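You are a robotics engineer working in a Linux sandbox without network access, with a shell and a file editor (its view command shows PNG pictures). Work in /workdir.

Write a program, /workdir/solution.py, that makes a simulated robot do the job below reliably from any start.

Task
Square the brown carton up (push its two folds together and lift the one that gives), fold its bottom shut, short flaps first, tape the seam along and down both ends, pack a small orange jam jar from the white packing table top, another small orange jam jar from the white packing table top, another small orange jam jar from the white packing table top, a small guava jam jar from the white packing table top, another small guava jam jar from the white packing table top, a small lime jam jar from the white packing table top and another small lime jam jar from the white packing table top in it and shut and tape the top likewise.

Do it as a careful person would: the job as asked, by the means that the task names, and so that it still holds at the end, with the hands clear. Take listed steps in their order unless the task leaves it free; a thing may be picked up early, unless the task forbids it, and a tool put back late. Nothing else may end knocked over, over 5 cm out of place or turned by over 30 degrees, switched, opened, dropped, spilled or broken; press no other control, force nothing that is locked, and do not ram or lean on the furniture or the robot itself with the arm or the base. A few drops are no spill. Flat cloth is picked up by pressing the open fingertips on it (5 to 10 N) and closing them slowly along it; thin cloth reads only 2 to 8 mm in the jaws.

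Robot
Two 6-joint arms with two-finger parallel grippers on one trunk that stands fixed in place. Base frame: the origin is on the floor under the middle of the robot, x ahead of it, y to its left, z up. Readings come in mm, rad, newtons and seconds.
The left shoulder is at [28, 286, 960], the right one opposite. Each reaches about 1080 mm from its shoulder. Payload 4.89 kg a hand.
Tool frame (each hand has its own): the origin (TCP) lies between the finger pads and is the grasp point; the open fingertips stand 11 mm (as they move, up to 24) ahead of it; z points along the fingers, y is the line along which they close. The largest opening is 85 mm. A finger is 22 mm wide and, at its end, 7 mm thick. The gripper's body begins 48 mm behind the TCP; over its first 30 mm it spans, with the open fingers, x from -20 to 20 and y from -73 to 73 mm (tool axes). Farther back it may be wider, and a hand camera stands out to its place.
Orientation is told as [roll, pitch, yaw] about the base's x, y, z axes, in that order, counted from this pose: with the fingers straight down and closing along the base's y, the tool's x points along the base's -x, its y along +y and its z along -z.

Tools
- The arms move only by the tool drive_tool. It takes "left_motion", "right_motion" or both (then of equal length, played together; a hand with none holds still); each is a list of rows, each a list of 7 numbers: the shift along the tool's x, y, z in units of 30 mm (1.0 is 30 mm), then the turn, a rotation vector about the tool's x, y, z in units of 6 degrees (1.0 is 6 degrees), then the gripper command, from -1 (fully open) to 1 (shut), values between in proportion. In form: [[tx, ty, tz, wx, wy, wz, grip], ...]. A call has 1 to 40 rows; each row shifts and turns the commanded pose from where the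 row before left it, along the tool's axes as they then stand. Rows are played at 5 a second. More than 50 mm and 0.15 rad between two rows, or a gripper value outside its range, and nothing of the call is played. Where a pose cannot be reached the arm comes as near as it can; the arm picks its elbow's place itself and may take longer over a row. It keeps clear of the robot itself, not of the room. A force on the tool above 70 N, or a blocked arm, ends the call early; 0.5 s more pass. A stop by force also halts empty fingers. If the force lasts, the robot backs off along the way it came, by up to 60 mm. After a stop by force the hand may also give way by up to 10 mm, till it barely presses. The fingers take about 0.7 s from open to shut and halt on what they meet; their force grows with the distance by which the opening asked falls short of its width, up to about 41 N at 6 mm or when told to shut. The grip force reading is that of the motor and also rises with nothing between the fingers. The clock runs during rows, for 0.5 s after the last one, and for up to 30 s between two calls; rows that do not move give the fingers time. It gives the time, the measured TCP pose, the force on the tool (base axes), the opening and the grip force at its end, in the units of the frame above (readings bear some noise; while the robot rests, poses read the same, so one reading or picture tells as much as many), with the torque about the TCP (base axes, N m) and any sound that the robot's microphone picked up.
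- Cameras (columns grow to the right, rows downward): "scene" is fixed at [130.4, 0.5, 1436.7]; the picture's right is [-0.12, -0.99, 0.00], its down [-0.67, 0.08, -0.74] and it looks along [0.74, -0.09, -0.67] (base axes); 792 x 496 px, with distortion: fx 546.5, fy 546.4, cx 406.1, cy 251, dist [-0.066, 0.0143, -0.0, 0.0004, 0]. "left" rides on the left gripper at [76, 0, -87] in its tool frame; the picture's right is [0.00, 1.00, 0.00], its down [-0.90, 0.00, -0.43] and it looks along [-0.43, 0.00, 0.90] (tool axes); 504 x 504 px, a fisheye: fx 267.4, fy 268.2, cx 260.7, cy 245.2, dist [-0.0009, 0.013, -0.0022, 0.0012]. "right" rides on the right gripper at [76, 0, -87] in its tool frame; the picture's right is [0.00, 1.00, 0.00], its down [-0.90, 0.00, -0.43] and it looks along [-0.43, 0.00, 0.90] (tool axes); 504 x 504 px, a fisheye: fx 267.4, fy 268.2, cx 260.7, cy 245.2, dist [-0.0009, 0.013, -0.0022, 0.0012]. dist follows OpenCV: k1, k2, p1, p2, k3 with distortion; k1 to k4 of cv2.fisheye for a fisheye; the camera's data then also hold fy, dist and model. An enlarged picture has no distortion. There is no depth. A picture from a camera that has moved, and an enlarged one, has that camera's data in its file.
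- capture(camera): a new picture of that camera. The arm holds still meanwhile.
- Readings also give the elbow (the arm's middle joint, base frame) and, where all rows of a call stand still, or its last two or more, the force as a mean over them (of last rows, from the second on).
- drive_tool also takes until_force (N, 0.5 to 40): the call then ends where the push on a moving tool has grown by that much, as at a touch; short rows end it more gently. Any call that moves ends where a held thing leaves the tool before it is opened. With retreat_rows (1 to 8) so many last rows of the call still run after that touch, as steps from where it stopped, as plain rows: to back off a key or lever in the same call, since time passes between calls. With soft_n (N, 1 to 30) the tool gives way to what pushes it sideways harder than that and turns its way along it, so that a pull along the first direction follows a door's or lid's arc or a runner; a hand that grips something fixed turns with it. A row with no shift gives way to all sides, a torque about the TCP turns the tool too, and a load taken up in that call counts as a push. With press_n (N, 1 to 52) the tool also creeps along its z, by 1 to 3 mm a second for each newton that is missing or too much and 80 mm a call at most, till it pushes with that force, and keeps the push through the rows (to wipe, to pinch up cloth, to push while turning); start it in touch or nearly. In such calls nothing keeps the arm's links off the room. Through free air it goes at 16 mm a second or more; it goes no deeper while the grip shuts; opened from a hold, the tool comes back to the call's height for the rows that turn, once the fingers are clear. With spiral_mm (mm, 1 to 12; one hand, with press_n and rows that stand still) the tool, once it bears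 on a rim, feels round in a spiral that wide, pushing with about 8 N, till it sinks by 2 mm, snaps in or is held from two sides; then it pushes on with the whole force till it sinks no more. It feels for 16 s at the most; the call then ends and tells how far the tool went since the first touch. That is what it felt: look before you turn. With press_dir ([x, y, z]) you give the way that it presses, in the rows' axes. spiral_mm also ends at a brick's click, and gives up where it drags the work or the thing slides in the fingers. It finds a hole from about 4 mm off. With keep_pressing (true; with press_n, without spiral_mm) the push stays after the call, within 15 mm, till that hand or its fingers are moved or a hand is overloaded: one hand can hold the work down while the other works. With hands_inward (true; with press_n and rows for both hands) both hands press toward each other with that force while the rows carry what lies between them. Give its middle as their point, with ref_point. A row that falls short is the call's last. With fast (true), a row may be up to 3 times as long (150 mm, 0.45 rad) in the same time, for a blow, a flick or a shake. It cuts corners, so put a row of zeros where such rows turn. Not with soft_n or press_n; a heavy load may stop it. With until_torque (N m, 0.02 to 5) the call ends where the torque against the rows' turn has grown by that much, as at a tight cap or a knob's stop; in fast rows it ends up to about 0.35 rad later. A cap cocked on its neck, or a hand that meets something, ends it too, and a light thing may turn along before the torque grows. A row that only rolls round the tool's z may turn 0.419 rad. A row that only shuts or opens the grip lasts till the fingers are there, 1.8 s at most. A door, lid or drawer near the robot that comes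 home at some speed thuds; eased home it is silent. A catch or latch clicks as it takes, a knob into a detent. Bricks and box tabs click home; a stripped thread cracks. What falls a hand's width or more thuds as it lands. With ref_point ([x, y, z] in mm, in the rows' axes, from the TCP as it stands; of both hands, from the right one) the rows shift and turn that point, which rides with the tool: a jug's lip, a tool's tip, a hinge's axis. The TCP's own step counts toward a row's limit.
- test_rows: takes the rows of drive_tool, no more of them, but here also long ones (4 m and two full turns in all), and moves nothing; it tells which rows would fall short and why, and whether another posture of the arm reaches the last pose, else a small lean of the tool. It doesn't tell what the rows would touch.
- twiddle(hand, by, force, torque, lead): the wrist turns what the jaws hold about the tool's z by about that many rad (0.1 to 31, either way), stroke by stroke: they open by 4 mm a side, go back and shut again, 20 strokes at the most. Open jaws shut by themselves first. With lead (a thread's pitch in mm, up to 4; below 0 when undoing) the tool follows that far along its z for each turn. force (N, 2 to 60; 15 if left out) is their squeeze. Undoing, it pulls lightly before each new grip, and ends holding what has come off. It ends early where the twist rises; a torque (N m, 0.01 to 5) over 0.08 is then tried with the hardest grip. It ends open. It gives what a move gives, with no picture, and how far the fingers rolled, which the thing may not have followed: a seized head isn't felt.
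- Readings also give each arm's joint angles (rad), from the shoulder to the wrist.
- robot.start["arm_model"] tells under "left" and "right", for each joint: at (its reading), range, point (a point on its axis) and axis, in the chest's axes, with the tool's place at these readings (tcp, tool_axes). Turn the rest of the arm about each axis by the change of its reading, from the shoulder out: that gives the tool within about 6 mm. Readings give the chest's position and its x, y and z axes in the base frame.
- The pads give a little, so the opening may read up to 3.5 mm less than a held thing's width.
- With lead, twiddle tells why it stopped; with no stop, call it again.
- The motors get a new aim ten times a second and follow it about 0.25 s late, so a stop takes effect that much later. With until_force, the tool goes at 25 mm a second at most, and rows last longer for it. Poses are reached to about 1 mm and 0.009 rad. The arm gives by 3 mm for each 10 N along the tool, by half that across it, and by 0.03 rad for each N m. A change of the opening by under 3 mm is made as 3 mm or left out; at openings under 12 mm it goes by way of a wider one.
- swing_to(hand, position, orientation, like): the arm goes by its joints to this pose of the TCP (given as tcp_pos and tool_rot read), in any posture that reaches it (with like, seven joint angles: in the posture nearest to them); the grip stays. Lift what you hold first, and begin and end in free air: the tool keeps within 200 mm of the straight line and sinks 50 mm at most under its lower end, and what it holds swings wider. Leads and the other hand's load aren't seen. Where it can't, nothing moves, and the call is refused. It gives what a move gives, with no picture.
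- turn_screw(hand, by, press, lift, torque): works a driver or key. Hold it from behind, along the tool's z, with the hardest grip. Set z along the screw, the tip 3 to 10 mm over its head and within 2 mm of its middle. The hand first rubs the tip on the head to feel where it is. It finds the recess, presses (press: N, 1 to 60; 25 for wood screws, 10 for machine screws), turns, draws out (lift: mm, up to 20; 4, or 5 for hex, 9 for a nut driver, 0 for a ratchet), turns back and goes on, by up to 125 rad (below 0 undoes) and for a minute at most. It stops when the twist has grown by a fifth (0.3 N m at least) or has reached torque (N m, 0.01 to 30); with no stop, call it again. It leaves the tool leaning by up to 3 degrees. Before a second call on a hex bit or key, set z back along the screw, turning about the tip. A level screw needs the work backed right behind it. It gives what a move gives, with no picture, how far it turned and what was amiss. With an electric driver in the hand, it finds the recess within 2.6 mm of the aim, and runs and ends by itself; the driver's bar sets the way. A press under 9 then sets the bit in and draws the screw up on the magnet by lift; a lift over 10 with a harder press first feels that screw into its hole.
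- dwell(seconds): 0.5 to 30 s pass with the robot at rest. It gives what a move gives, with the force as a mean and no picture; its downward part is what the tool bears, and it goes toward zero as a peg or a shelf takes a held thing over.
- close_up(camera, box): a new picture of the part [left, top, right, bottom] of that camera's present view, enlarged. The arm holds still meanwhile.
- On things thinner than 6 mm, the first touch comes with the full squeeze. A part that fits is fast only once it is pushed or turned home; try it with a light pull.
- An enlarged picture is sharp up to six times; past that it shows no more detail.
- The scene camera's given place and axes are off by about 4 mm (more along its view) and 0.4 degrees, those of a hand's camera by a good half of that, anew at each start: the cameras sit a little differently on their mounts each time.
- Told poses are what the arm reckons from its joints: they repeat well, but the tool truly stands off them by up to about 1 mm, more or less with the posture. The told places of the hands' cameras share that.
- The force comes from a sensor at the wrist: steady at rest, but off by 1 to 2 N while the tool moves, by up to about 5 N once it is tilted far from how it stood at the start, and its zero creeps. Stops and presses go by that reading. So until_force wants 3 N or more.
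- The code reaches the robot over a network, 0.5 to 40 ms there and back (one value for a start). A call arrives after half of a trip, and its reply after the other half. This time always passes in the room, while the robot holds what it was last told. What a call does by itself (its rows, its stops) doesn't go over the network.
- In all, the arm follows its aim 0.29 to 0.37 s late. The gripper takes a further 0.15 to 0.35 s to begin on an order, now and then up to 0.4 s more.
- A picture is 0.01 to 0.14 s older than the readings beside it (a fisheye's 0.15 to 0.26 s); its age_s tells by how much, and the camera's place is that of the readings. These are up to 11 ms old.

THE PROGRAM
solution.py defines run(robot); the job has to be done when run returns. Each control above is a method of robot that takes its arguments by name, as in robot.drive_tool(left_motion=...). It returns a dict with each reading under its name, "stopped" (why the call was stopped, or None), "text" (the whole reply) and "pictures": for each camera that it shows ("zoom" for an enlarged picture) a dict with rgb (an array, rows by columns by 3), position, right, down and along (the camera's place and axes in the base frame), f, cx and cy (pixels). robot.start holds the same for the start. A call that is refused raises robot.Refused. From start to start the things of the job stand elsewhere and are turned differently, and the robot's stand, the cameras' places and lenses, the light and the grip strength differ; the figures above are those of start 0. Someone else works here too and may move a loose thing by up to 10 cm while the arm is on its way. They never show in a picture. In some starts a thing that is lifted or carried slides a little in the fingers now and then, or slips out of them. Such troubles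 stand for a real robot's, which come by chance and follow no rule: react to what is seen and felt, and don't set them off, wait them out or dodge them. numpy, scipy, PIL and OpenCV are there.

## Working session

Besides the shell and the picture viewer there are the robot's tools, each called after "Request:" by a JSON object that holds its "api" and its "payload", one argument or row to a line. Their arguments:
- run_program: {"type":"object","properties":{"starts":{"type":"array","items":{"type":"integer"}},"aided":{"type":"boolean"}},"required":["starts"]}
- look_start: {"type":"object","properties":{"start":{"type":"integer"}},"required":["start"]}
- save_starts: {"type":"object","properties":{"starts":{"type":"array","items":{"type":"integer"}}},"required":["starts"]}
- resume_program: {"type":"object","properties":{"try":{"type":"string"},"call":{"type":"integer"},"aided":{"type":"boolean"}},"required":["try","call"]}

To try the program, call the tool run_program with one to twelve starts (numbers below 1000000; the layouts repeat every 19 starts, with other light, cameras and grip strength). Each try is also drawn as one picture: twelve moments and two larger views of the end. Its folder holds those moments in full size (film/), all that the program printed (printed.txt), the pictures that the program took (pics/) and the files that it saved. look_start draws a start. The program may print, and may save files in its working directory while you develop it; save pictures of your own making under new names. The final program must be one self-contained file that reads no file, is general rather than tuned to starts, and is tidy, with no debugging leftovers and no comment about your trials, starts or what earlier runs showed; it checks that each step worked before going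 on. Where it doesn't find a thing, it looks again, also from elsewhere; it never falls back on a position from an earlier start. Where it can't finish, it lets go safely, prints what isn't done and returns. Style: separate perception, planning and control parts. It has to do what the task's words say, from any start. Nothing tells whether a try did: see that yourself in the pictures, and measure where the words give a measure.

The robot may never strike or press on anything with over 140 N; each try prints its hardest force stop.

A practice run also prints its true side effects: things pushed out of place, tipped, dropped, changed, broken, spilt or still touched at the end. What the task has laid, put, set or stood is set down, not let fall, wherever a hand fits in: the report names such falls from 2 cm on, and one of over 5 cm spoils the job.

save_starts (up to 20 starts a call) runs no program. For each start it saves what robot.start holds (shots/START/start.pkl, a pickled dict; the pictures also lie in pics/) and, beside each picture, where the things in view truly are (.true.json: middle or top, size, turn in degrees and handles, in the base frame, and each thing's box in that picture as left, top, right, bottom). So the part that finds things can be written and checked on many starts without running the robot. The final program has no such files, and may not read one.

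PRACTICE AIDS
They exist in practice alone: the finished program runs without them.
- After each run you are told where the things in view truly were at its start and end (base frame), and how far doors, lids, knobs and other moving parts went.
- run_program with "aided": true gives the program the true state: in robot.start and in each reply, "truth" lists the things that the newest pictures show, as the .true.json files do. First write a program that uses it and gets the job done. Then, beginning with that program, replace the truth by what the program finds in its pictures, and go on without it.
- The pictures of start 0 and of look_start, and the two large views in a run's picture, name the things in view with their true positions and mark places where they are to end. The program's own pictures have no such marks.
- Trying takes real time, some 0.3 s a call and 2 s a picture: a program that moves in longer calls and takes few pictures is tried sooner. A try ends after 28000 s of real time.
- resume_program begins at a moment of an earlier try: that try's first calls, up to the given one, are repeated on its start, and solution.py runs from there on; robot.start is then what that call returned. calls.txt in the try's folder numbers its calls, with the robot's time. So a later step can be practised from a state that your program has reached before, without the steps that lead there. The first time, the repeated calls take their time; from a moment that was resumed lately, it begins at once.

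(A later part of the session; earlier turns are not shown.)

Request:
{"api": "run_program", "payload": {
  "starts": [28,41,35,53],
  "aided": true
}}

```text
start 28: the program ran to its end; ended at 464 s after 222 calls; force stops 0; side effects: parcel back bottom is still touched; parcel front bottom is still touched; parcel gun is still touched; picture: runs/054_start28/film.png
truly, at the start (base frame, mm): brown carton middle [494.0, 59.0, 742.0], turned -53.0 degrees; small orange jam jar middle [692.0, -157.0, 766.0], turned -49.0 degrees; brown carton inside top [464.0, 37.0, 813.0], turned -53.0 degrees; small orange jam jar middle [719.0, -223.0, 766.0], turned -59.0 degrees; small orange jam jar middle [636.0, -190.0, 766.0], turned -55.0 degrees; small guava jam jar middle [771.0, -76.0, 766.0], turned -33.0 degrees; small guava jam jar middle [794.0, -157.0, 766.0], turned -73.0 degrees; small lime jam jar middle [866.0, -108.0, 766.0], turned -65.0 degrees; small lime jam jar middle [802.0, -8.0, 766.0], turned -37.0 degrees; brown carton left top flap middle [533.0, 132.0, 748.0], turned to 0.0 degrees (shut 90.0, open 0.0); red tape gun middle [396.0, 273.0, 769.0], turned 49.0 degrees; brown carton front top flap middle [557.0, 106.0, 742.0], turned to 0.0 degrees (shut 90.0, open 0.0); brown carton left wall middle [473.0, 87.0, 748.0], turned to 2.0 degrees (shut 90.0, open 0.0); brown carton left bottom flap middle [412.0, 42.0, 748.0], turned to 0.0 degrees (shut 90.0, open 0.0); carton leaflet middle [782.0, 267.0, 873.0], turned -45.0 degrees; brown carton front bottom flap middle [430.0, 12.0, 742.0], turned to 0.0 degrees (shut 90.0, open 0.0)
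truly, at the end (base frame, mm): brown carton middle [672.0, -7.0, 854.0], turned 79.0 degrees; small orange jam jar middle [692.0, -157.0, 766.0], turned -49.0 degrees; brown carton inside top [601.0, 6.0, 891.0], turned 79.0 degrees; small orange jam jar middle [719.0, -223.0, 766.0], turned -59.0 degrees; small orange jam jar middle [636.0, -190.0, 766.0], turned -55.0 degrees; small guava jam jar middle [794.0, -157.0, 766.0], turned -73.0 degrees; small lime jam jar middle [866.0, -108.0, 766.0], turned -65.0 degrees; brown carton right bottom flap middle [614.0, 77.0, 893.0], turned to 90.0 degrees (shut 90.0, open 0.0); red tape gun middle [397.0, 274.0, 871.0], turned 49.0 degrees; brown carton front bottom flap middle [637.0, 0.0, 898.0], turned to 89.2 degrees (shut 90.0, open 0.0); brown carton back bottom flap middle [566.0, 15.0, 897.0], turned to 90.3 degrees (shut 90.0, open 0.0); brown carton right wall middle [621.0, 112.0, 854.0], turned to 89.2 degrees (shut 90.0, open 0.0); brown carton back wall middle [531.0, 21.0, 854.0], turned to 90.8 degrees (shut 90.0, open 0.0); brown carton left bottom flap middle [588.0, -63.0, 893.0], turned to 90.0 degrees (shut 90.0, open 0.0); brown carton right top flap middle [621.0, 112.0, 779.0], turned to -0.0 degrees (shut 90.0, open 0.0); brown carton front top flap middle [672.0, -7.0, 775.0], turned to 0.4 degrees (shut 90.0, open 0.0)
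truly, parts that move: brown carton left top flap turns from 90 (shut) to 0 (open) degrees: 0 at the start, 0 to 0 on the way, 0 at the end; brown carton front top flap turns from 90 (shut) to 0 (open) degrees: 0 at the start, -2.5 to 1.1 on the way, 0.4 at the end; brown carton left wall turns from 90 (shut) to 0 (open) degrees: 2 at the start, 2 to 135 on the way, 89.2 at the end; brown carton left bottom flap turns from 90 (shut) to 0 (open) degrees: 0 at the start, -3 to 104 on the way, 90 at the end; brown carton front bottom flap turns from 90 (shut) to 0 (open) degrees: 0 at the start, 0 to 90.5 on the way, 89.2 at the end; brown carton back bottom flap turns from 90 (shut) to 0 (open) degrees: 0 at the start, -1 to 91.2 on the way, 90.3 at the end; brown carton back wall turns from 90 (shut) to 0 (open) degrees: 178 at the start, 45 to 178 on the way, 90.8 at the end; brown carton right bottom flap turns from 90 (shut) to 0 (open) degrees: -0 at the start, -0 to 102.9 on the way, 90 at the end

start 41: the program ran to its end; ended at 1165 s after 621 calls; force stops 0; side effects: none; picture: runs/054_start41/film.png
truly, at the start (base frame, mm): brown carton middle [678.0, 253.0, 742.0], turned -46.0 degrees; small orange jam jar middle [818.0, -23.0, 766.0], turned -36.0 degrees; brown carton inside top [652.0, 227.0, 813.0], turned -46.0 degrees; small orange jam jar middle [747.0, -76.0, 766.0], turned -74.0 degrees; small orange jam jar middle [858.0, -114.0, 766.0], turned -45.0 degrees; small guava jam jar middle [899.0, -54.0, 766.0], turned -50.0 degrees; small guava jam jar middle [879.0, 26.0, 766.0], turned -51.0 degrees; small lime jam jar middle [979.0, 44.0, 766.0], turned -35.0 degrees; small lime jam jar middle [929.0, 109.0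, 766.0], turned -49.0 degrees; red tape gun middle [495.0, 374.0, 769.0], turned 51.0 degrees; brown carton left bottom flap middle [600.0, 226.0, 748.0], turned to 0.0 degrees (shut 90.0, open 0.0); brown carton left wall middle [654.0, 278.0, 748.0], turned to 2.0 degrees (shut 90.0, open 0.0); brown carton front bottom flap middle [622.0, 198.0, 742.0], turned to 0.0 degrees (shut 90.0, open 0.0); brown carton left top flap middle [708.0, 330.0, 748.0], turned to 0.0 degrees (shut 90.0, open 0.0); brown carton front top flap middle [735.0, 308.0, 742.0], turned to 0.0 degrees (shut 90.0, open 0.0); ice pop mould middle [1003.0, -155.0, 942.0], turned -41.0 degrees
truly, at the end (base frame, mm): brown carton middle [669.0, 106.0, 785.0], turned -130.0 degrees; brown carton left top flap middle [660.0, 206.0, 824.0], turned to 90.0 degrees (shut 90.0, open 0.0); brown carton right top flap middle [568.0, 98.0, 824.0], turned to 90.0 degrees (shut 90.0, open 0.0); brown carton right wall middle [545.0, 71.0, 785.0], turned to 89.7 degrees (shut 90.0, open 0.0); brown carton left wall middle [683.0, 234.0, 785.0], turned to 89.7 degrees (shut 90.0, open 0.0); brown carton front top flap middle [641.0, 129.0, 828.0], turned to 90.3 degrees (shut 90.0, open 0.0); brown carton back top flap middle [586.0, 175.0, 828.0], turned to 90.3 degrees (shut 90.0, open 0.0); carton leaflet middle [919.0, 326.0, 873.0], turned -43.0 degrees; brown carton back wall middle [559.0, 198.0, 785.0], turned to 90.3 degrees (shut 90.0, open 0.0); red tape gun middle [510.0, 386.0, 769.0], turned 49.0 degrees
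truly, parts that move: brown carton left bottom flap turns from 90 (shut) to 0 (open) degrees: 0 at the start, -1.9 to 103.6 on the way, 89.7 at the end; brown carton left wall turns from 90 (shut) to 0 (open) degrees: 2 at the start, 2 to 135 on the way, 89.7 at the end; brown carton front bottom flap turns from 90 (shut) to 0 (open) degrees: 0 at the start, 0 to 90.2 on the way, 90 at the end; brown carton left top flap turns from 90 (shut) to 0 (open) degrees: 0 at the start, -98.7 to 103.9 on the way, 90 at the end; brown carton front top flap turns from 90 (shut) to 0 (open) degrees: 0 at the start, -96.3 to 90.3 on the way, 90.3 at the end; brown carton back wall turns from 90 (shut) to 0 (open) degrees: 178 at the start, 45 to 178 on the way, 90.3 at the end; brown carton right bottom flap turns from 90 (shut) to 0 (open) degrees: -0 at the start, -0.1 to 102.2 on the way, 89.7 at the end; brown carton back bottom flap turns from 90 (shut) to 0 (open) degrees: 0 at the start, -1.3 to 91 on the way, 90 at the end

start 35: the program ran to its end; ended at 873 s after 516 calls; force stops 0; side effects: none; picture: runs/054_start35/film.png
truly, at the start (base frame, mm): brown carton middle [462.0, -244.0, 742.0], turned -99.0 degrees; small orange jam jar middle [406.0, -520.0, 766.0], turned -75.0 degrees; brown carton inside top [426.0, -238.0, 813.0], turned -99.0 degrees; small orange jam jar middle [322.0, -505.0, 766.0], turned -94.0 degrees; small orange jam jar middle [324.0, -619.0, 766.0], turned -74.0 degrees; small guava jam jar middle [492.0, -521.0, 766.0], turned -81.0 degrees; small guava jam jar middle [408.0, -627.0, 766.0], turned -122.0 degrees; small lime jam jar middle [521.0, -613.0, 766.0], turned -78.0 degrees; small lime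 jam jar middle [557.0, -541.0, 766.0], turned -95.0 degrees; red tape gun middle [478.0, -30.0, 769.0], turned 6.0 degrees; brown carton back wall middle [441.0, -382.0, 751.0], turned to 178.0 degrees (shut 90.0, open 0.0); brown carton right wall middle [435.0, -417.0, 744.0], turned to 2.0 degrees (shut 90.0, open 0.0); brown carton back top flap middle [519.0, -394.0, 751.0], turned to 0.0 degrees (shut 90.0, open 0.0); brown carton right bottom flap middle [361.0, -405.0, 744.0], turned to -0.0 degrees (shut 90.0, open 0.0); brown carton back bottom flap middle [363.0, -370.0, 751.0], turned to 0.0 degrees (shut 90.0, open 0.0); ice pop mould middle [450.0, -769.0, 942.0], turned -86.0 degrees
truly, at the end (base frame, mm): brown carton middle [482.0, -279.0, 785.0], turned -151.0 degrees; small orange jam jar middle [337.0, -605.0, 772.0], turned -67.0 degrees; brown carton inside top [447.0, -216.0, 748.0], turned -151.0 degrees; small orange jam jar middle [512.0, -180.0, 773.0], turned -71.0 degrees; small orange jam jar middle [380.0, -252.0, 773.0], turned 86.0 degrees; small guava jam jar middle [492.0, -521.0, 766.0], turned -81.0 degrees; small guava jam jar middle [408.0, -627.0, 766.0], turned -122.0 degrees; small lime jam jar middle [521.0, -613.0, 766.0], turned -78.0 degrees; small lime jam jar middle [557.0, -541.0, 766.0], turned -95.0 degrees; brown carton back top flap middle [398.0, -130.0, 851.0], turned to -50.7 degrees (shut 90.0, open 0.0); brown carton left top flap middle [564.0, -150.0, 847.0], turned to -51.0 degrees (shut 90.0, open 0.0); red tape gun middle [490.0, -33.0, 769.0], turned 5.0 degrees; brown carton back wall middle [412.0, -154.0, 785.0], turned to 90.1 degrees (shut 90.0, open 0.0); brown carton left wall middle [540.0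, -164.0, 785.0], turned to 89.9 degrees (shut 90.0, open 0.0); ice pop mould middle [450.0, -769.0, 942.0], turned -86.0 degrees; brown carton back bottom flap middle [429.0, -185.0, 742.0], turned to 90.2 degrees (shut 90.0, open 0.0)
truly, parts that move: brown carton back wall turns from 90 (shut) to 0 (open) degrees: 178 at the start, 45 to 178 on the way, 90.1 at the end; brown carton right wall turns from 90 (shut) to 0 (open) degrees: 2 at the start, 2 to 90.8 on the way, 89.9 at the end; brown carton back top flap turns from 90 (shut) to 0 (open) degrees: 0 at the start, -95.2 to 2.4 on the way, -50.7 at the end; brown carton right bottom flap turns from 90 (shut) to 0 (open) degrees: -0 at the start, -0 to 103.1 on the way, 89.9 at the end; brown carton back bottom flap turns from 90 (shut) to 0 (open) degrees: 0 at the start, -0.4 to 91.2 on the way, 90.2 at the end; brown carton left bottom flap turns from 90 (shut) to 0 (open) degrees: 0 at the start, -0.8 to 104.7 on the way, 89.9 at the end; brown carton front bottom flap turns from 90 (shut) to 0 (open) degrees: 0 at the start, 0 to 90.3 on the way, 90.2 at the end; brown carton left wall turns from 90 (shut) to 0 (open) degrees: 2 at the start, 2 to 135 on the way, 89.9 at the end

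start 53: the program ran to its end; ended at 468 s after 192 calls; force stops 0; side effects: parcel front bottom is still touched; picture: runs/054_start53/film.png
truly, at the start (base frame, mm): brown carton middle [467.0, 130.0, 742.0], turned -21.0 degrees; small orange jam jar middle [736.0, -170.0, 766.0], turned -63.0 degrees; brown carton inside top [454.0, 96.0, 813.0], turned -21.0 degrees; small orange jam jar middle [645.0, -130.0, 766.0], turned -41.0 degrees; small orange jam jar middle [704.0, -49.0, 766.0], turned -49.0 degrees; small guava jam jar middle [808.0, -101.0, 766.0], turned -62.0 degrees; small guava jam jar middle [750.0, 2.0, 766.0], turned -73.0 degrees; small lime jam jar middle [850.0, -31.0, 766.0], turned -17.0 degrees; small lime jam jar middle [817.0, 49.0, 766.0], turned -56.0 degrees; carton leaflet middle [787.0, 276.0, 873.0], turned -45.0 degrees; brown carton back top flap middle [626.0, 155.0, 751.0], turned to 0.0 degrees (shut 90.0, open 0.0); brown carton front top flap middle [495.0, 204.0, 742.0], turned to 0.0 degrees (shut 90.0, open 0.0); ice pop mould middle [897.0, -190.0, 942.0], turned -41.0 degrees; brown carton left top flap middle [461.0, 213.0, 748.0], turned to 0.0 degrees (shut 90.0, open 0.0); churn leaflet middle [946.0, 501.0, 873.0], turned 135.0 degrees; brown carton back wall middle [598.0, 81.0, 751.0], turned to 178.0 degrees (shut 90.0, open 0.0)
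truly, at the end (base frame, mm): brown carton middle [545.0, 19.0, 854.0], turned -99.0 degrees; small orange jam jar middle [736.0, -170.0, 766.0], turned -63.0 degrees; brown carton inside top [616.0, 8.0, 891.0], turned -99.0 degrees; small orange jam jar middle [645.0, -130.0, 766.0], turned -41.0 degrees; small orange jam jar middle [705.0, -50.0, 766.0], turned -49.0 degrees; small guava jam jar middle [808.0, -101.0, 766.0], turned -62.0 degrees; small guava jam jar middle [750.0, 2.0, 766.0], turned -73.0 degrees; small lime jam jar middle [850.0, -31.0, 766.0], turned -17.0 degrees; small lime jam jar middle [817.0, 49.0, 766.0], turned -56.0 degrees; brown carton front bottom flap middle [581.0, 14.0, 897.0], turned to 90.3 degrees (shut 90.0, open 0.0); brown carton back bottom flap middle [660.0, 2.0, 920.0], turned to 51.1 degrees (shut 90.0, open 0.0); brown carton right bottom flap middle [606.0, -62.0, 893.0], turned to 90.0 degrees (shut 90.0, open 0.0); brown carton left bottom flap middle [627.0, 79.0, 893.0], turned to 90.0 degrees (shut 90.0, open 0.0); brown carton back wall middle [687.0, -2.0, 854.0], turned to 90.1 degrees (shut 90.0, open 0.0); brown carton right wall middle [601.0, -97.0, 854.0], turned to 89.9 degrees (shut 90.0, open 0.0); brown carton left wall middle [632.0, 114.0, 854.0], turned to 89.9 degrees (shut 90.0, open 0.0)
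truly, parts that move: brown carton back top flap turns from 90 (shut) to 0 (open) degrees: 0 at the start, 0 to 0 on the way, 0 at the end; brown carton front top flap turns from 90 (shut) to 0 (open) degrees: 0 at the start, 0 to 3.1 on the way, 0.8 at the end; brown carton left top flap turns from 90 (shut) to 0 (open) degrees: 0 at the start, 0 to 0 on the way, 0 at the end; brown carton back wall turns from 90 (shut) to 0 (open) degrees: 178 at the start, 45 to 178 on the way, 90.1 at the end; brown carton left wall turns from 90 (shut) to 0 (open) degrees: 2 at the start, 2 to 135 on the way, 89.9 at the end; brown carton right bottom flap turns from 90 (shut) to 0 (open) degrees: -0 at the start, -0 to 104.4 on the way, 90 at the end; brown carton back bottom flap turns from 90 (shut) to 0 (open) degrees: 0 at the start, -0.3 to 88.6 on the way, 51.1 at the end; brown carton left bottom flap turns from 90 (shut) to 0 (open) degrees: 0 at the start, -2.7 to 102.8 on the way, 90 at the end
```

```bash
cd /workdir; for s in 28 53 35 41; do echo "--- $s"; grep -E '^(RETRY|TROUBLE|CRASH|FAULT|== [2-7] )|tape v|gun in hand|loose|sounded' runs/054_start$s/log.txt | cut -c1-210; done
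```

```text
--- 28
== 2 stand the carton bottom up @call 50 t=101
FAULT flap
RETRY the left hand has lost what it held ['stand:179', 'drop:79']
== 3 fold the bottom shut and tape it @call 78 t=176
FAULT gun
RETRY the left hand has lost what it held ['close:197', 'take_gun:253', 'drop:79']
RETRY the carton is not found as it should be ['close:195', 'fold:228', 'observe:117']
RETRY there is no room to tape ['close:198', 'lay_tape:291', 'begin:76', 'choose:30']
   gun in hand True [-1.5 -0.1  2.1] [-0.4 10.1 -0.3]
RETRY there is no room to fold the right flap ['close:195', 'fold:225', 'begin:76', 'choose:30']
TROUBLE there is no room to tape ['persist:39', 'close:198', 'lay_tape:291', 'begin:76', 'choose:30']
--- 53
== 2 stand the carton bottom up @call 38 t=90
FAULT flap
RETRY the left hand has lost what it held ['stand:179', 'drop:79']
== 3 fold the bottom shut and tape it @call 68 t=174
FAULT gun
RETRY the left hand has lost what it held ['close:197', 'take_gun:253', 'drop:79']
RETRY the carton is not found as it should be ['close:195', 'fold:228', 'observe:117']
RETRY the carton is not found as it should be ['close:195', 'fold:228', 'observe:117']
RETRY the carton is not found as it should be ['close:195', 'fold:228', 'observe:117']
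TROUBLE there is no room to fold the right flap ['persist:39', 'close:195', 'fold:225', 'begin:76', 'choose:30']
--- 35
== 2 stand the carton bottom up @call 50 t=105
FAULT flap
RETRY the left hand has lost what it held ['stand:179', 'drop:79']
== 3 fold the bottom shut and tape it @call 80 t=180
FAULT gun
RETRY the left hand has lost what it held ['close:197', 'take_gun:253', 'drop:79']
   gun in hand True [-6.9  0.   1.8] [-0.7  8.8 -0.2]
   sounded True
   gun in hand True [-3.9 -0.5  0.9] [-0.2  9.8 -0.2]
   tape v46 True 56 54 59 62 60 62 62 64 68 70 72 71 71 72 70 68 67 71 74 75 48 44 45
RETRY the tape does not run from end to end ['close:209']
   gun in hand True [-0.5 -0.4  4.1] [ 0.1  6.8 -0.1]
   sounded True
   gun in hand True [-4.5  0.2  1.2] [-0.4 14.8 -0.2]
   tape v58 True 54 55 57 60 61 62 62 66 68 69 70 73 71 72 70 68 70 67 70 72 44 39 38
== 4 turn the carton over @call 236 t=484
== 5 open the top flaps @call 264 t=549
== 6 pack jar 1 (orange) @call 286 t=584
FAULT lie
RETRY the right hand has lost what it held ['pack:368', 'take_jar:406', 'pick:421', 'drop:79']
   loose v83 (array([678.3,  71. ,   0. ]), array([0., 0., 1.]))
== 7 pack jar 2 (orange) @call 328 t=648
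RETRY no orange jar could be taken ['pack:368', 'take_jar:410']
RETRY no orange jar could be taken ['pack:368', 'take_jar:410']
RETRY no orange jar could be taken ['pack:368', 'take_jar:410']
RETRY no orange jar could be taken ['pack:368', 'take_jar:410']
TROUBLE no orange jar could be taken ['persist:39', 'pack:368', 'take_jar:410']
--- 41
== 2 stand the carton bottom up @call 50 t=104
FAULT flap
RETRY the left hand has lost what it held ['stand:179', 'drop:79']
== 3 fold the bottom shut and tape it @call 80 t=180
FAULT gun
RETRY the left hand has lost what it held ['close:197', 'take_gun:253', 'drop:79']
RETRY there is no room to fold the right flap ['close:195', 'fold:225', 'begin:76', 'choose:30']
   gun in hand True [ 1.3 -0.2  4. ] [-0.4 -0.7 -0.3]
   sounded True
   gun in hand True [-0.3 -0.4  0.8] [0.7 1.3 0.2]
   tape v50 True 80 78 73 75 74 69 69 73 75 73 73 73 73 75 72 72 79 53 48 49 17 16 15
RETRY the tape does not run from end to end ['close:209']
RETRY there is no room to fold the right flap ['close:195', 'fold:225', 'begin:76', 'choose:30']
   gun in hand True [ 1.1 -0.3  4.2] [-0.5 -1.4 -0.5]
   sounded True
   gun in hand True [-0.3 -0.3  1.3] [0.8 1.7 0.4]
   tape v65 True 86 73 71 79 76 75 71 73 73 75 72 71 73 73 69 71 78 48 47 44 16 15 15
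== 4 turn the carton over @call 259 t=544
== 5 open the top flaps @call 287 t=603
== 6 pack jar 1 (orange) @call 309 t=637
FAULT lie
RETRY the right hand has lost what it held ['pack:368', 'take_jar:406', 'pick:421', 'drop:79']
   loose v90 (array([578.9,  57.5,  21.5]), array([1. , 0.2, 0. ]))
   loose v91 (array([578.9,  59.3,  21.5]), array([1. , 0.2, 0. ]))
   loose v92 (array([615.2,  26.4,  21.5]), array([-0.6,  0.8,  0. ]))
   loose v93 (array([613.9,  29.3,  21.5]), array([-0.5,  0.8,  0. ]))
== 7 pack jar 2 (orange) @call 376 t=751
   gun in hand True [-0.3 -0.4 -0.2] [-0.  19.  -0.3]
   sounded True
   gun in hand True [-0.3 -0.1 -0.9] [ 0.   2.3 -0.1]
   tape v138 True 74 73 74 72 76 75 76 79 77 79 72 75 70 73 70 71 74 58 54 59 17 17 16
```

```bash
cd /workdir; sed -n '/^FAULT gun/,$p' runs/054_start53/log.txt | cut -c1-200 | head -50; echo; sed -n '/^FAULT gun/,$p' runs/054_start41/log.txt | cut -c1-200 | head -24
```

```text
FAULT gun
[101]  L 120,155,56 f-0,2,-7 g22 R 435,197,181 f0,-1,11 g52 
[102] grip L 120,155,56 f1,2,-2 g64 R 435,197,181 f0,-1,11 g52 
RETRY the left hand has lost what it held ['close:197', 'take_gun:253', 'drop:79']
[104]  R 456,190,272 f-0,0,-0 g50 
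[105]  L 308,69,334 f-2,-1,-1 g64 R 405,44,360 f-0,0,-0 g50 
   carton v31 q0.57 [0.47, 0.41, 0.38, 0.57, 0.37] [484.2  64.5 108.6] moved [-72.3 -29.4   7.6] c85.0 [75.6 76.3 44.6 49.6] | err [-71.8  -0.   -0.4] max 78.7 bbf=50 fbf=51 lbf=87 rbf=87
[108]  L 100,98,257 f-1,0,-1 g64 
   gun v32 True [118.  196.3  87.7] err [1.  0.8 0.4]
[110]  R 564,-84,353 f-0,0,-0 g50 
   plan fold the left flap l self 94
[111]  L 355,21,308 f-1,0,-1 g0 
[113] lower L 376,28,247 f-1,0,-0 g0 
[114] fold L 441,49,187 f-0,1,3 g0 
[115] press L 441,49,183 f0,2,12 g0 
   plan fold the right flap r reach 39
[116]  L 441,49,183 f-1,1,13 g0 R 589,152,307 f1,0,1 g50 
[118] lower L 441,49,183 f-1,1,12 g0 R 574,147,244 f0,0,-0 g50 
[119] fold L 440,49,183 f-1,1,12 g0 R 497,121,183 f2,-1,4 g50 
[120] hold L 440,49,183 f-2,1,12 g0 R 470,126,181 f-1,-1,11 g52 
[121] leave L 393,34,254 f-2,-0,-2 g0 R 471,126,181 f-1,-1,12 g52 
[122]  L 417,133,362 f-1,-1,-1 g0 R 471,126,181 f-1,-1,12 g52 
   carton v33 q0.46 [485.6  66.8 109. ] moved [ 1.7 -2.1  0.4] c88.2 [90.  90.  89.9 90. ] | err [-70.   -4.7  -0.4] max 72.3 bbf=88
[124]  L 472,187,421 f-2,-1,-1 g0 R 471,126,181 f-1,-1,12 g52 
   carton v34 q0.41 [482.1  67.  109.4] moved [3.1 1.2 0.8] c89.1 [90.  90.  89.9 90. ] | err [-68.6  -0.8  -0.4] max 69.1 bbf=88
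[126]  L 361,97,461 f-1,-1,-1 g0 R 471,126,181 f1,-3,12 g52 
   carton v35 q0.40 [483.   65.1 109.6] moved [1.  0.9 1. ] c88.2 [90.  90.  90.1 90. ] | err [-70.7  -0.9  -0.4] max 72.1 bbf=88
RETRY the carton is not found as it should be ['close:195', 'fold:228', 'observe:117']
[129]  R 492,121,271 f-1,0,-1 g50 
[130]  L 418,133,361 f-1,-1,-0 g0 R 442,-23,360 f-1,0,-0 g50 
   carton v38 q0.45 [0.4, 0.44, 0.39, 0.4, 0.45] [511.4  41.2 114.6] moved [-30.7 -18.4   6. ] c87.6 [90.1 90.  85.6 93.3] | err [-18.5 -17.5  -0.4] max 98.1 bbf=51 fbf=51 lbf=87 rbf=87
[133]  L 473,188,421 f-2,-1,-2 g0 R 496,41,419 f-1,0,-1 g50 
   carton v40 q0.43 [0.38, 0.42, 0.43, 0.41, 0.39] [509.2  50.1 115.9] moved [-21.6 -19.1   7.3] c89.9 [61.5 80.2 48.5 50.9] | err [-8.8 18.8 -0.4] max 89.1 bbf=51 fbf=51 lbf=87 rbf=87
[136]  L 361,97,460 f-1,-1,0 g0 R 390,-67,460 f-1,-1,-0 g50 
   carton v42 q0.54 [0.34, 0.39, 0.54, 0.54, 0.34] [490.   87.6 114.2] moved [ 20.  -12.9   5.6] c85.5 [75.  80.  48.5 49.9] | err [-46.8   0.4  -0.4] max 52.1 bbf=51 fbf=51 lbf=87 rbf=87
   plan fold the left flap l self 89
[139]  L 366,31,308 f-1,-0,-1 g0 
[141] lower L 386,41,247 f-1,-0,-1 g0 
[142] fold L 448,68,186 f1,0,3 g0 
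[143] press L 448,68,183 f-1,0,11 g0 
   plan fold the right flap r reach 28
[144]  L 449,68,183 f-0,0,11 g0 R 573,179,310 f0,0,-0 g50 
[146] lower L 449,68,183 f-1,0,11 g0 R 568,177,246 f1,-0,0 g50 
[147] fold L 449,69,183 f0,1,11 g0 R 490,142,185 f-0,-1,5 g50 
[148] hold L 448,68,183 f-1,-0,11 g0 R 470,148,181 f-1,-0,11 g52 
[149] leave L 402,48,254 f-0,-0,-3 g0 R 470,148,181 f0,-0,12 g52 
[150]  L 421,153,361 f-1,-1,-2 g0 R 470,148,181 f-0,-1,12 g52 
   carton v43 q0.49 [490.3  91.8 114.1] moved [ 3.8 -2.  -0.1] c88.9 [90.  90.  90.  89.9] | err [-42.9  -4.9  -0.4] max 44.4 bbf=88
[152]  L 476,209,421 f-2,-1,-2 g0 R 470,148,181 f-0,-0,12 g52 
   carton v44 q0.44 [558.7  16.3 142.7] moved [-93.2 -33.5  28.6] c88.7 [90.  90.  89.8 90. ] | err [-33.4  35.   -0.4] max 153.7 bbf=88

FAULT gun
[113]  L 124,161,56 f0,0,-4 g22 R 441,171,180 f1,-2,9 g50 
[114] grip L 123,161,55 f0,0,-0 g64 R 441,171,180 f1,-2,10 g50 
RETRY the left hand has lost what it held ['close:197', 'take_gun:253', 'drop:79']
[116]  R 459,159,271 f1,0,0 g48 
[117]  L 307,31,334 f-0,-0,1 g64 R 394,21,360 f1,-1,-1 g48 
   carton v36 q0.89 [0.87, 0.35, 0.74, 0.89, 0.72] [457.3 101.5  93.1] moved [ -2.3 -28.    7.8] c89.9 [89.4 76.8 50.9 51.3] | err [-2.4 -3.1  0.3] max 12.2 bbf=51 fbf=51 lbf=87 rbf=87
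   jars v36 7->7 seen o4 g4 g3 l3 l5 o2
[120]  L 64,85,246 f-0,1,0 g64 
   gun v37 True [110.6 208.9  80.8] err [ 3.2  3.6 -6.4]
   plan fold the left flap l self 96
[122]  L 321,94,308 f-0,0,0 g0 
[124] lower L 343,95,247 f-0,0,1 g0 
[125] fold L 411,99,187 f-0,1,6 g0 
[126] press L 411,99,183 f1,-0,16 g0 
RETRY there is no room to fold the right flap ['close:195', 'fold:225', 'begin:76', 'choose:30']
[128]  L 390,97,275 f-0,1,1 g0 
[129]  L 396,102,372 f-0,1,1 g0 R 400,-34,332 f0,-1,-0 g48 
   carton v40 q0.89 [0.82, 0.82, 0.85, 0.89, 0.82] [451.2  99.7  92.5] moved [-1.5  6.2 -0.6] c89.5 [88.7 76.8 50.9 51.8] | err [-1.5 -0.8  0.3] max 2.4 bbf=52 fbf=51 lbf=87 rbf=87
   jars v40 7->7 seen o3 o4 g4 l0 g1 o1 l5
   plan fold the left flap l self 96
[132]  L 315,93,308 f-0,0,1 g0 
[134] lower L 338,95,247 f-1,-0,1 g0 
[135] fold L 405,97,187 f-0,2,6 g0 
```

```bash
cd /workdir; sed -n '/^FAULT lie/,$p' runs/054_start35/log.txt | cut -c1-170 | grep -v "^\[[0-9]*\]  [LR]" | head -56
```

```text
FAULT lie
[295] grip R 685,62,71 f2,1,0 g64 
RETRY the right hand has lost what it held ['pack:368', 'take_jar:406', 'pick:421', 'drop:79']
   carton v82 q0.85 [281.8 186.3 119.4] moved [-0.1  0.5 -0.1] c89.8 [-53.9 -53.9 -52.  -50.8] | err [ 0.3  0.3 -0.4] max 0.6 btf=-51 ftf=-52 ltf=-51 rtf=-54
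   loose v83 (array([678.3,  71. ,   0. ]), array([0., 0., 1.]))
   plan take a jar r around 28
   jars v84 7->6 seen g0 o1 o0
   jars v85 6->5 seen o1 o0 g0 l0 l0
   plan take a jar r jars 49
   jars v86 5->6 seen o1 o1 g0 g1 l0
[312] reach R 586,144,88 f-0,-1,-0 g64 
[313] reach R 586,144,55 f0,0,0 g64 
[314] grip R 586,144,55 f0,0,0 g40 
[315] lift R 586,144,131 f-0,1,-1 g40 
   plan pack a jar r gun 55
   carton v87 q0.82 [281.7 185.  119.4] moved [-1.1  0.8 -0.1] c89.9 [-54.4 -53.8 -49.8 -50.3] | err [-0.7  1.1 -0.4] max 1.6 btf=-51 ftf=-52 ltf=-51 rtf=-54
   jars v87 5->5 seen g1 l1
   jar in hand v88 q0.86 [ 1.2 -0.1 -0.9] [ 0.6  0.5 -0. ]
   plan pack a jar r gun 56
[324] lower R 246,250,154 f-0,0,-1 g40 
[325] set R 246,250,63 f-0,1,0 g40 stopped in row 4 (right hand): TOUCH
[326] grip R 246,250,63 f-0,-0,-1 g49 
[327] leave R 245,250,229 f0,-0,-1 g49 
   lid v89 [('orange', array([ 1.6, -0.5,  0. ]))]
== 7 pack jar 2 (orange) @call 328 t=648
   plan take a jar r self 44
   jars v90 5->4 seen o0 g1
[333] reach R 570,59,87 f0,-0,-0 g65 
[334] reach R 571,59,56 f0,-0,-0 g65 
[335] grip R 570,59,55 f-0,-0,0 g40 
[336] lift R 571,60,131 f-0,0,-1 g40 
   plan pack a jar r lim6 72
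   carton v91 q0.85 [282.6 185.4 118.9] moved [-0.1 -1.1 -0.4] c89.8 [-53.7 -54.1 -51.  -50.8] | err [-0.9  0.1 -0.4] max 1.5 btf=-51 ftf=-52 ltf=-51 rtf=-54
   jars v91 3->3 seen g1 l0
   jar in hand v92 q0.85 [ 2.1 -1.6 -0.4] [0.1 1.6 0. ]
   plan pack a jar r lim6 68
[344] lower R 316,120,153 f0,0,-1 g40 
[345] set R 316,121,62 f-0,1,1 g40 stopped in row 4 (right hand): TOUCH
[346] grip R 316,121,62 f0,0,-0 g49 
[347] leave R 316,121,229 f0,-0,-1 g49 
   lid v93 [('orange', array([-0.9,  0.5,  0. ]))]
== 8 pack jar 3 (orange) @call 348 t=678
   jars v94 3->5 seen o9 g1 g1 l1 l0
   plan take a jar r jars 49
   jars v95 5->4 seen g0 l0 l0
   jars v96 4->5 seen o9 g1 g1 l1 l1
   plan take a jar r jars 49
   jars v97 5->4 seen g0 l1
   jars v98 4->4 seen g0 g1 l1 l1
   jars v99 4->4 seen g0 g1 l0
   jars v100 4->4 seen g1 l1 g1 l1
   jars v101 4->4 seen 
   jars v102 4->5 seen o9 g0 g2 l1 l2
   jars v103 5->5 seen o8 g1 g1 l0 l1
   jars v104 5->5 seen g0 g1 l0 l0
   jars v105 5->5 seen g1 l0 g1 l0
```

```bash
cd /workdir && wc -l src/*.py && cat build && cat go
```

```text
   113 src/p0_geometry.py
   117 src/p1_model.py
   202 src/p2_room.py
   140 src/p3_things.py
   406 src/p4_plans.py
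   225 src/p4b_layout.py
   265 src/p5a_views.py
   293 src/p5b_find.py
   137 src/p5c_scene.py
   161 src/p6_control.py
   108 src/p6b_mover.py
   504 src/p7_job.py
  2671 total
#!/bin/bash
# writes the self-contained solution.py from src/
cd /workdir
{ cat src/head.txt; cat src/p*.py; } > solution.py
python -c "import solution" && wc -l solution.py
#!/bin/bash
# [F=faults] go until [rundir call]  -> writes the dev stub
if [ -n "$2" ]; then R=",resume=('$2',$3)"; fi
cat > /workdir/solution.py <<P
import sys; sys.path.insert(0,'/workdir/dev')
from final import *
def run(robot): DevJob(robot$R,faults='$F').go($1)
P
```

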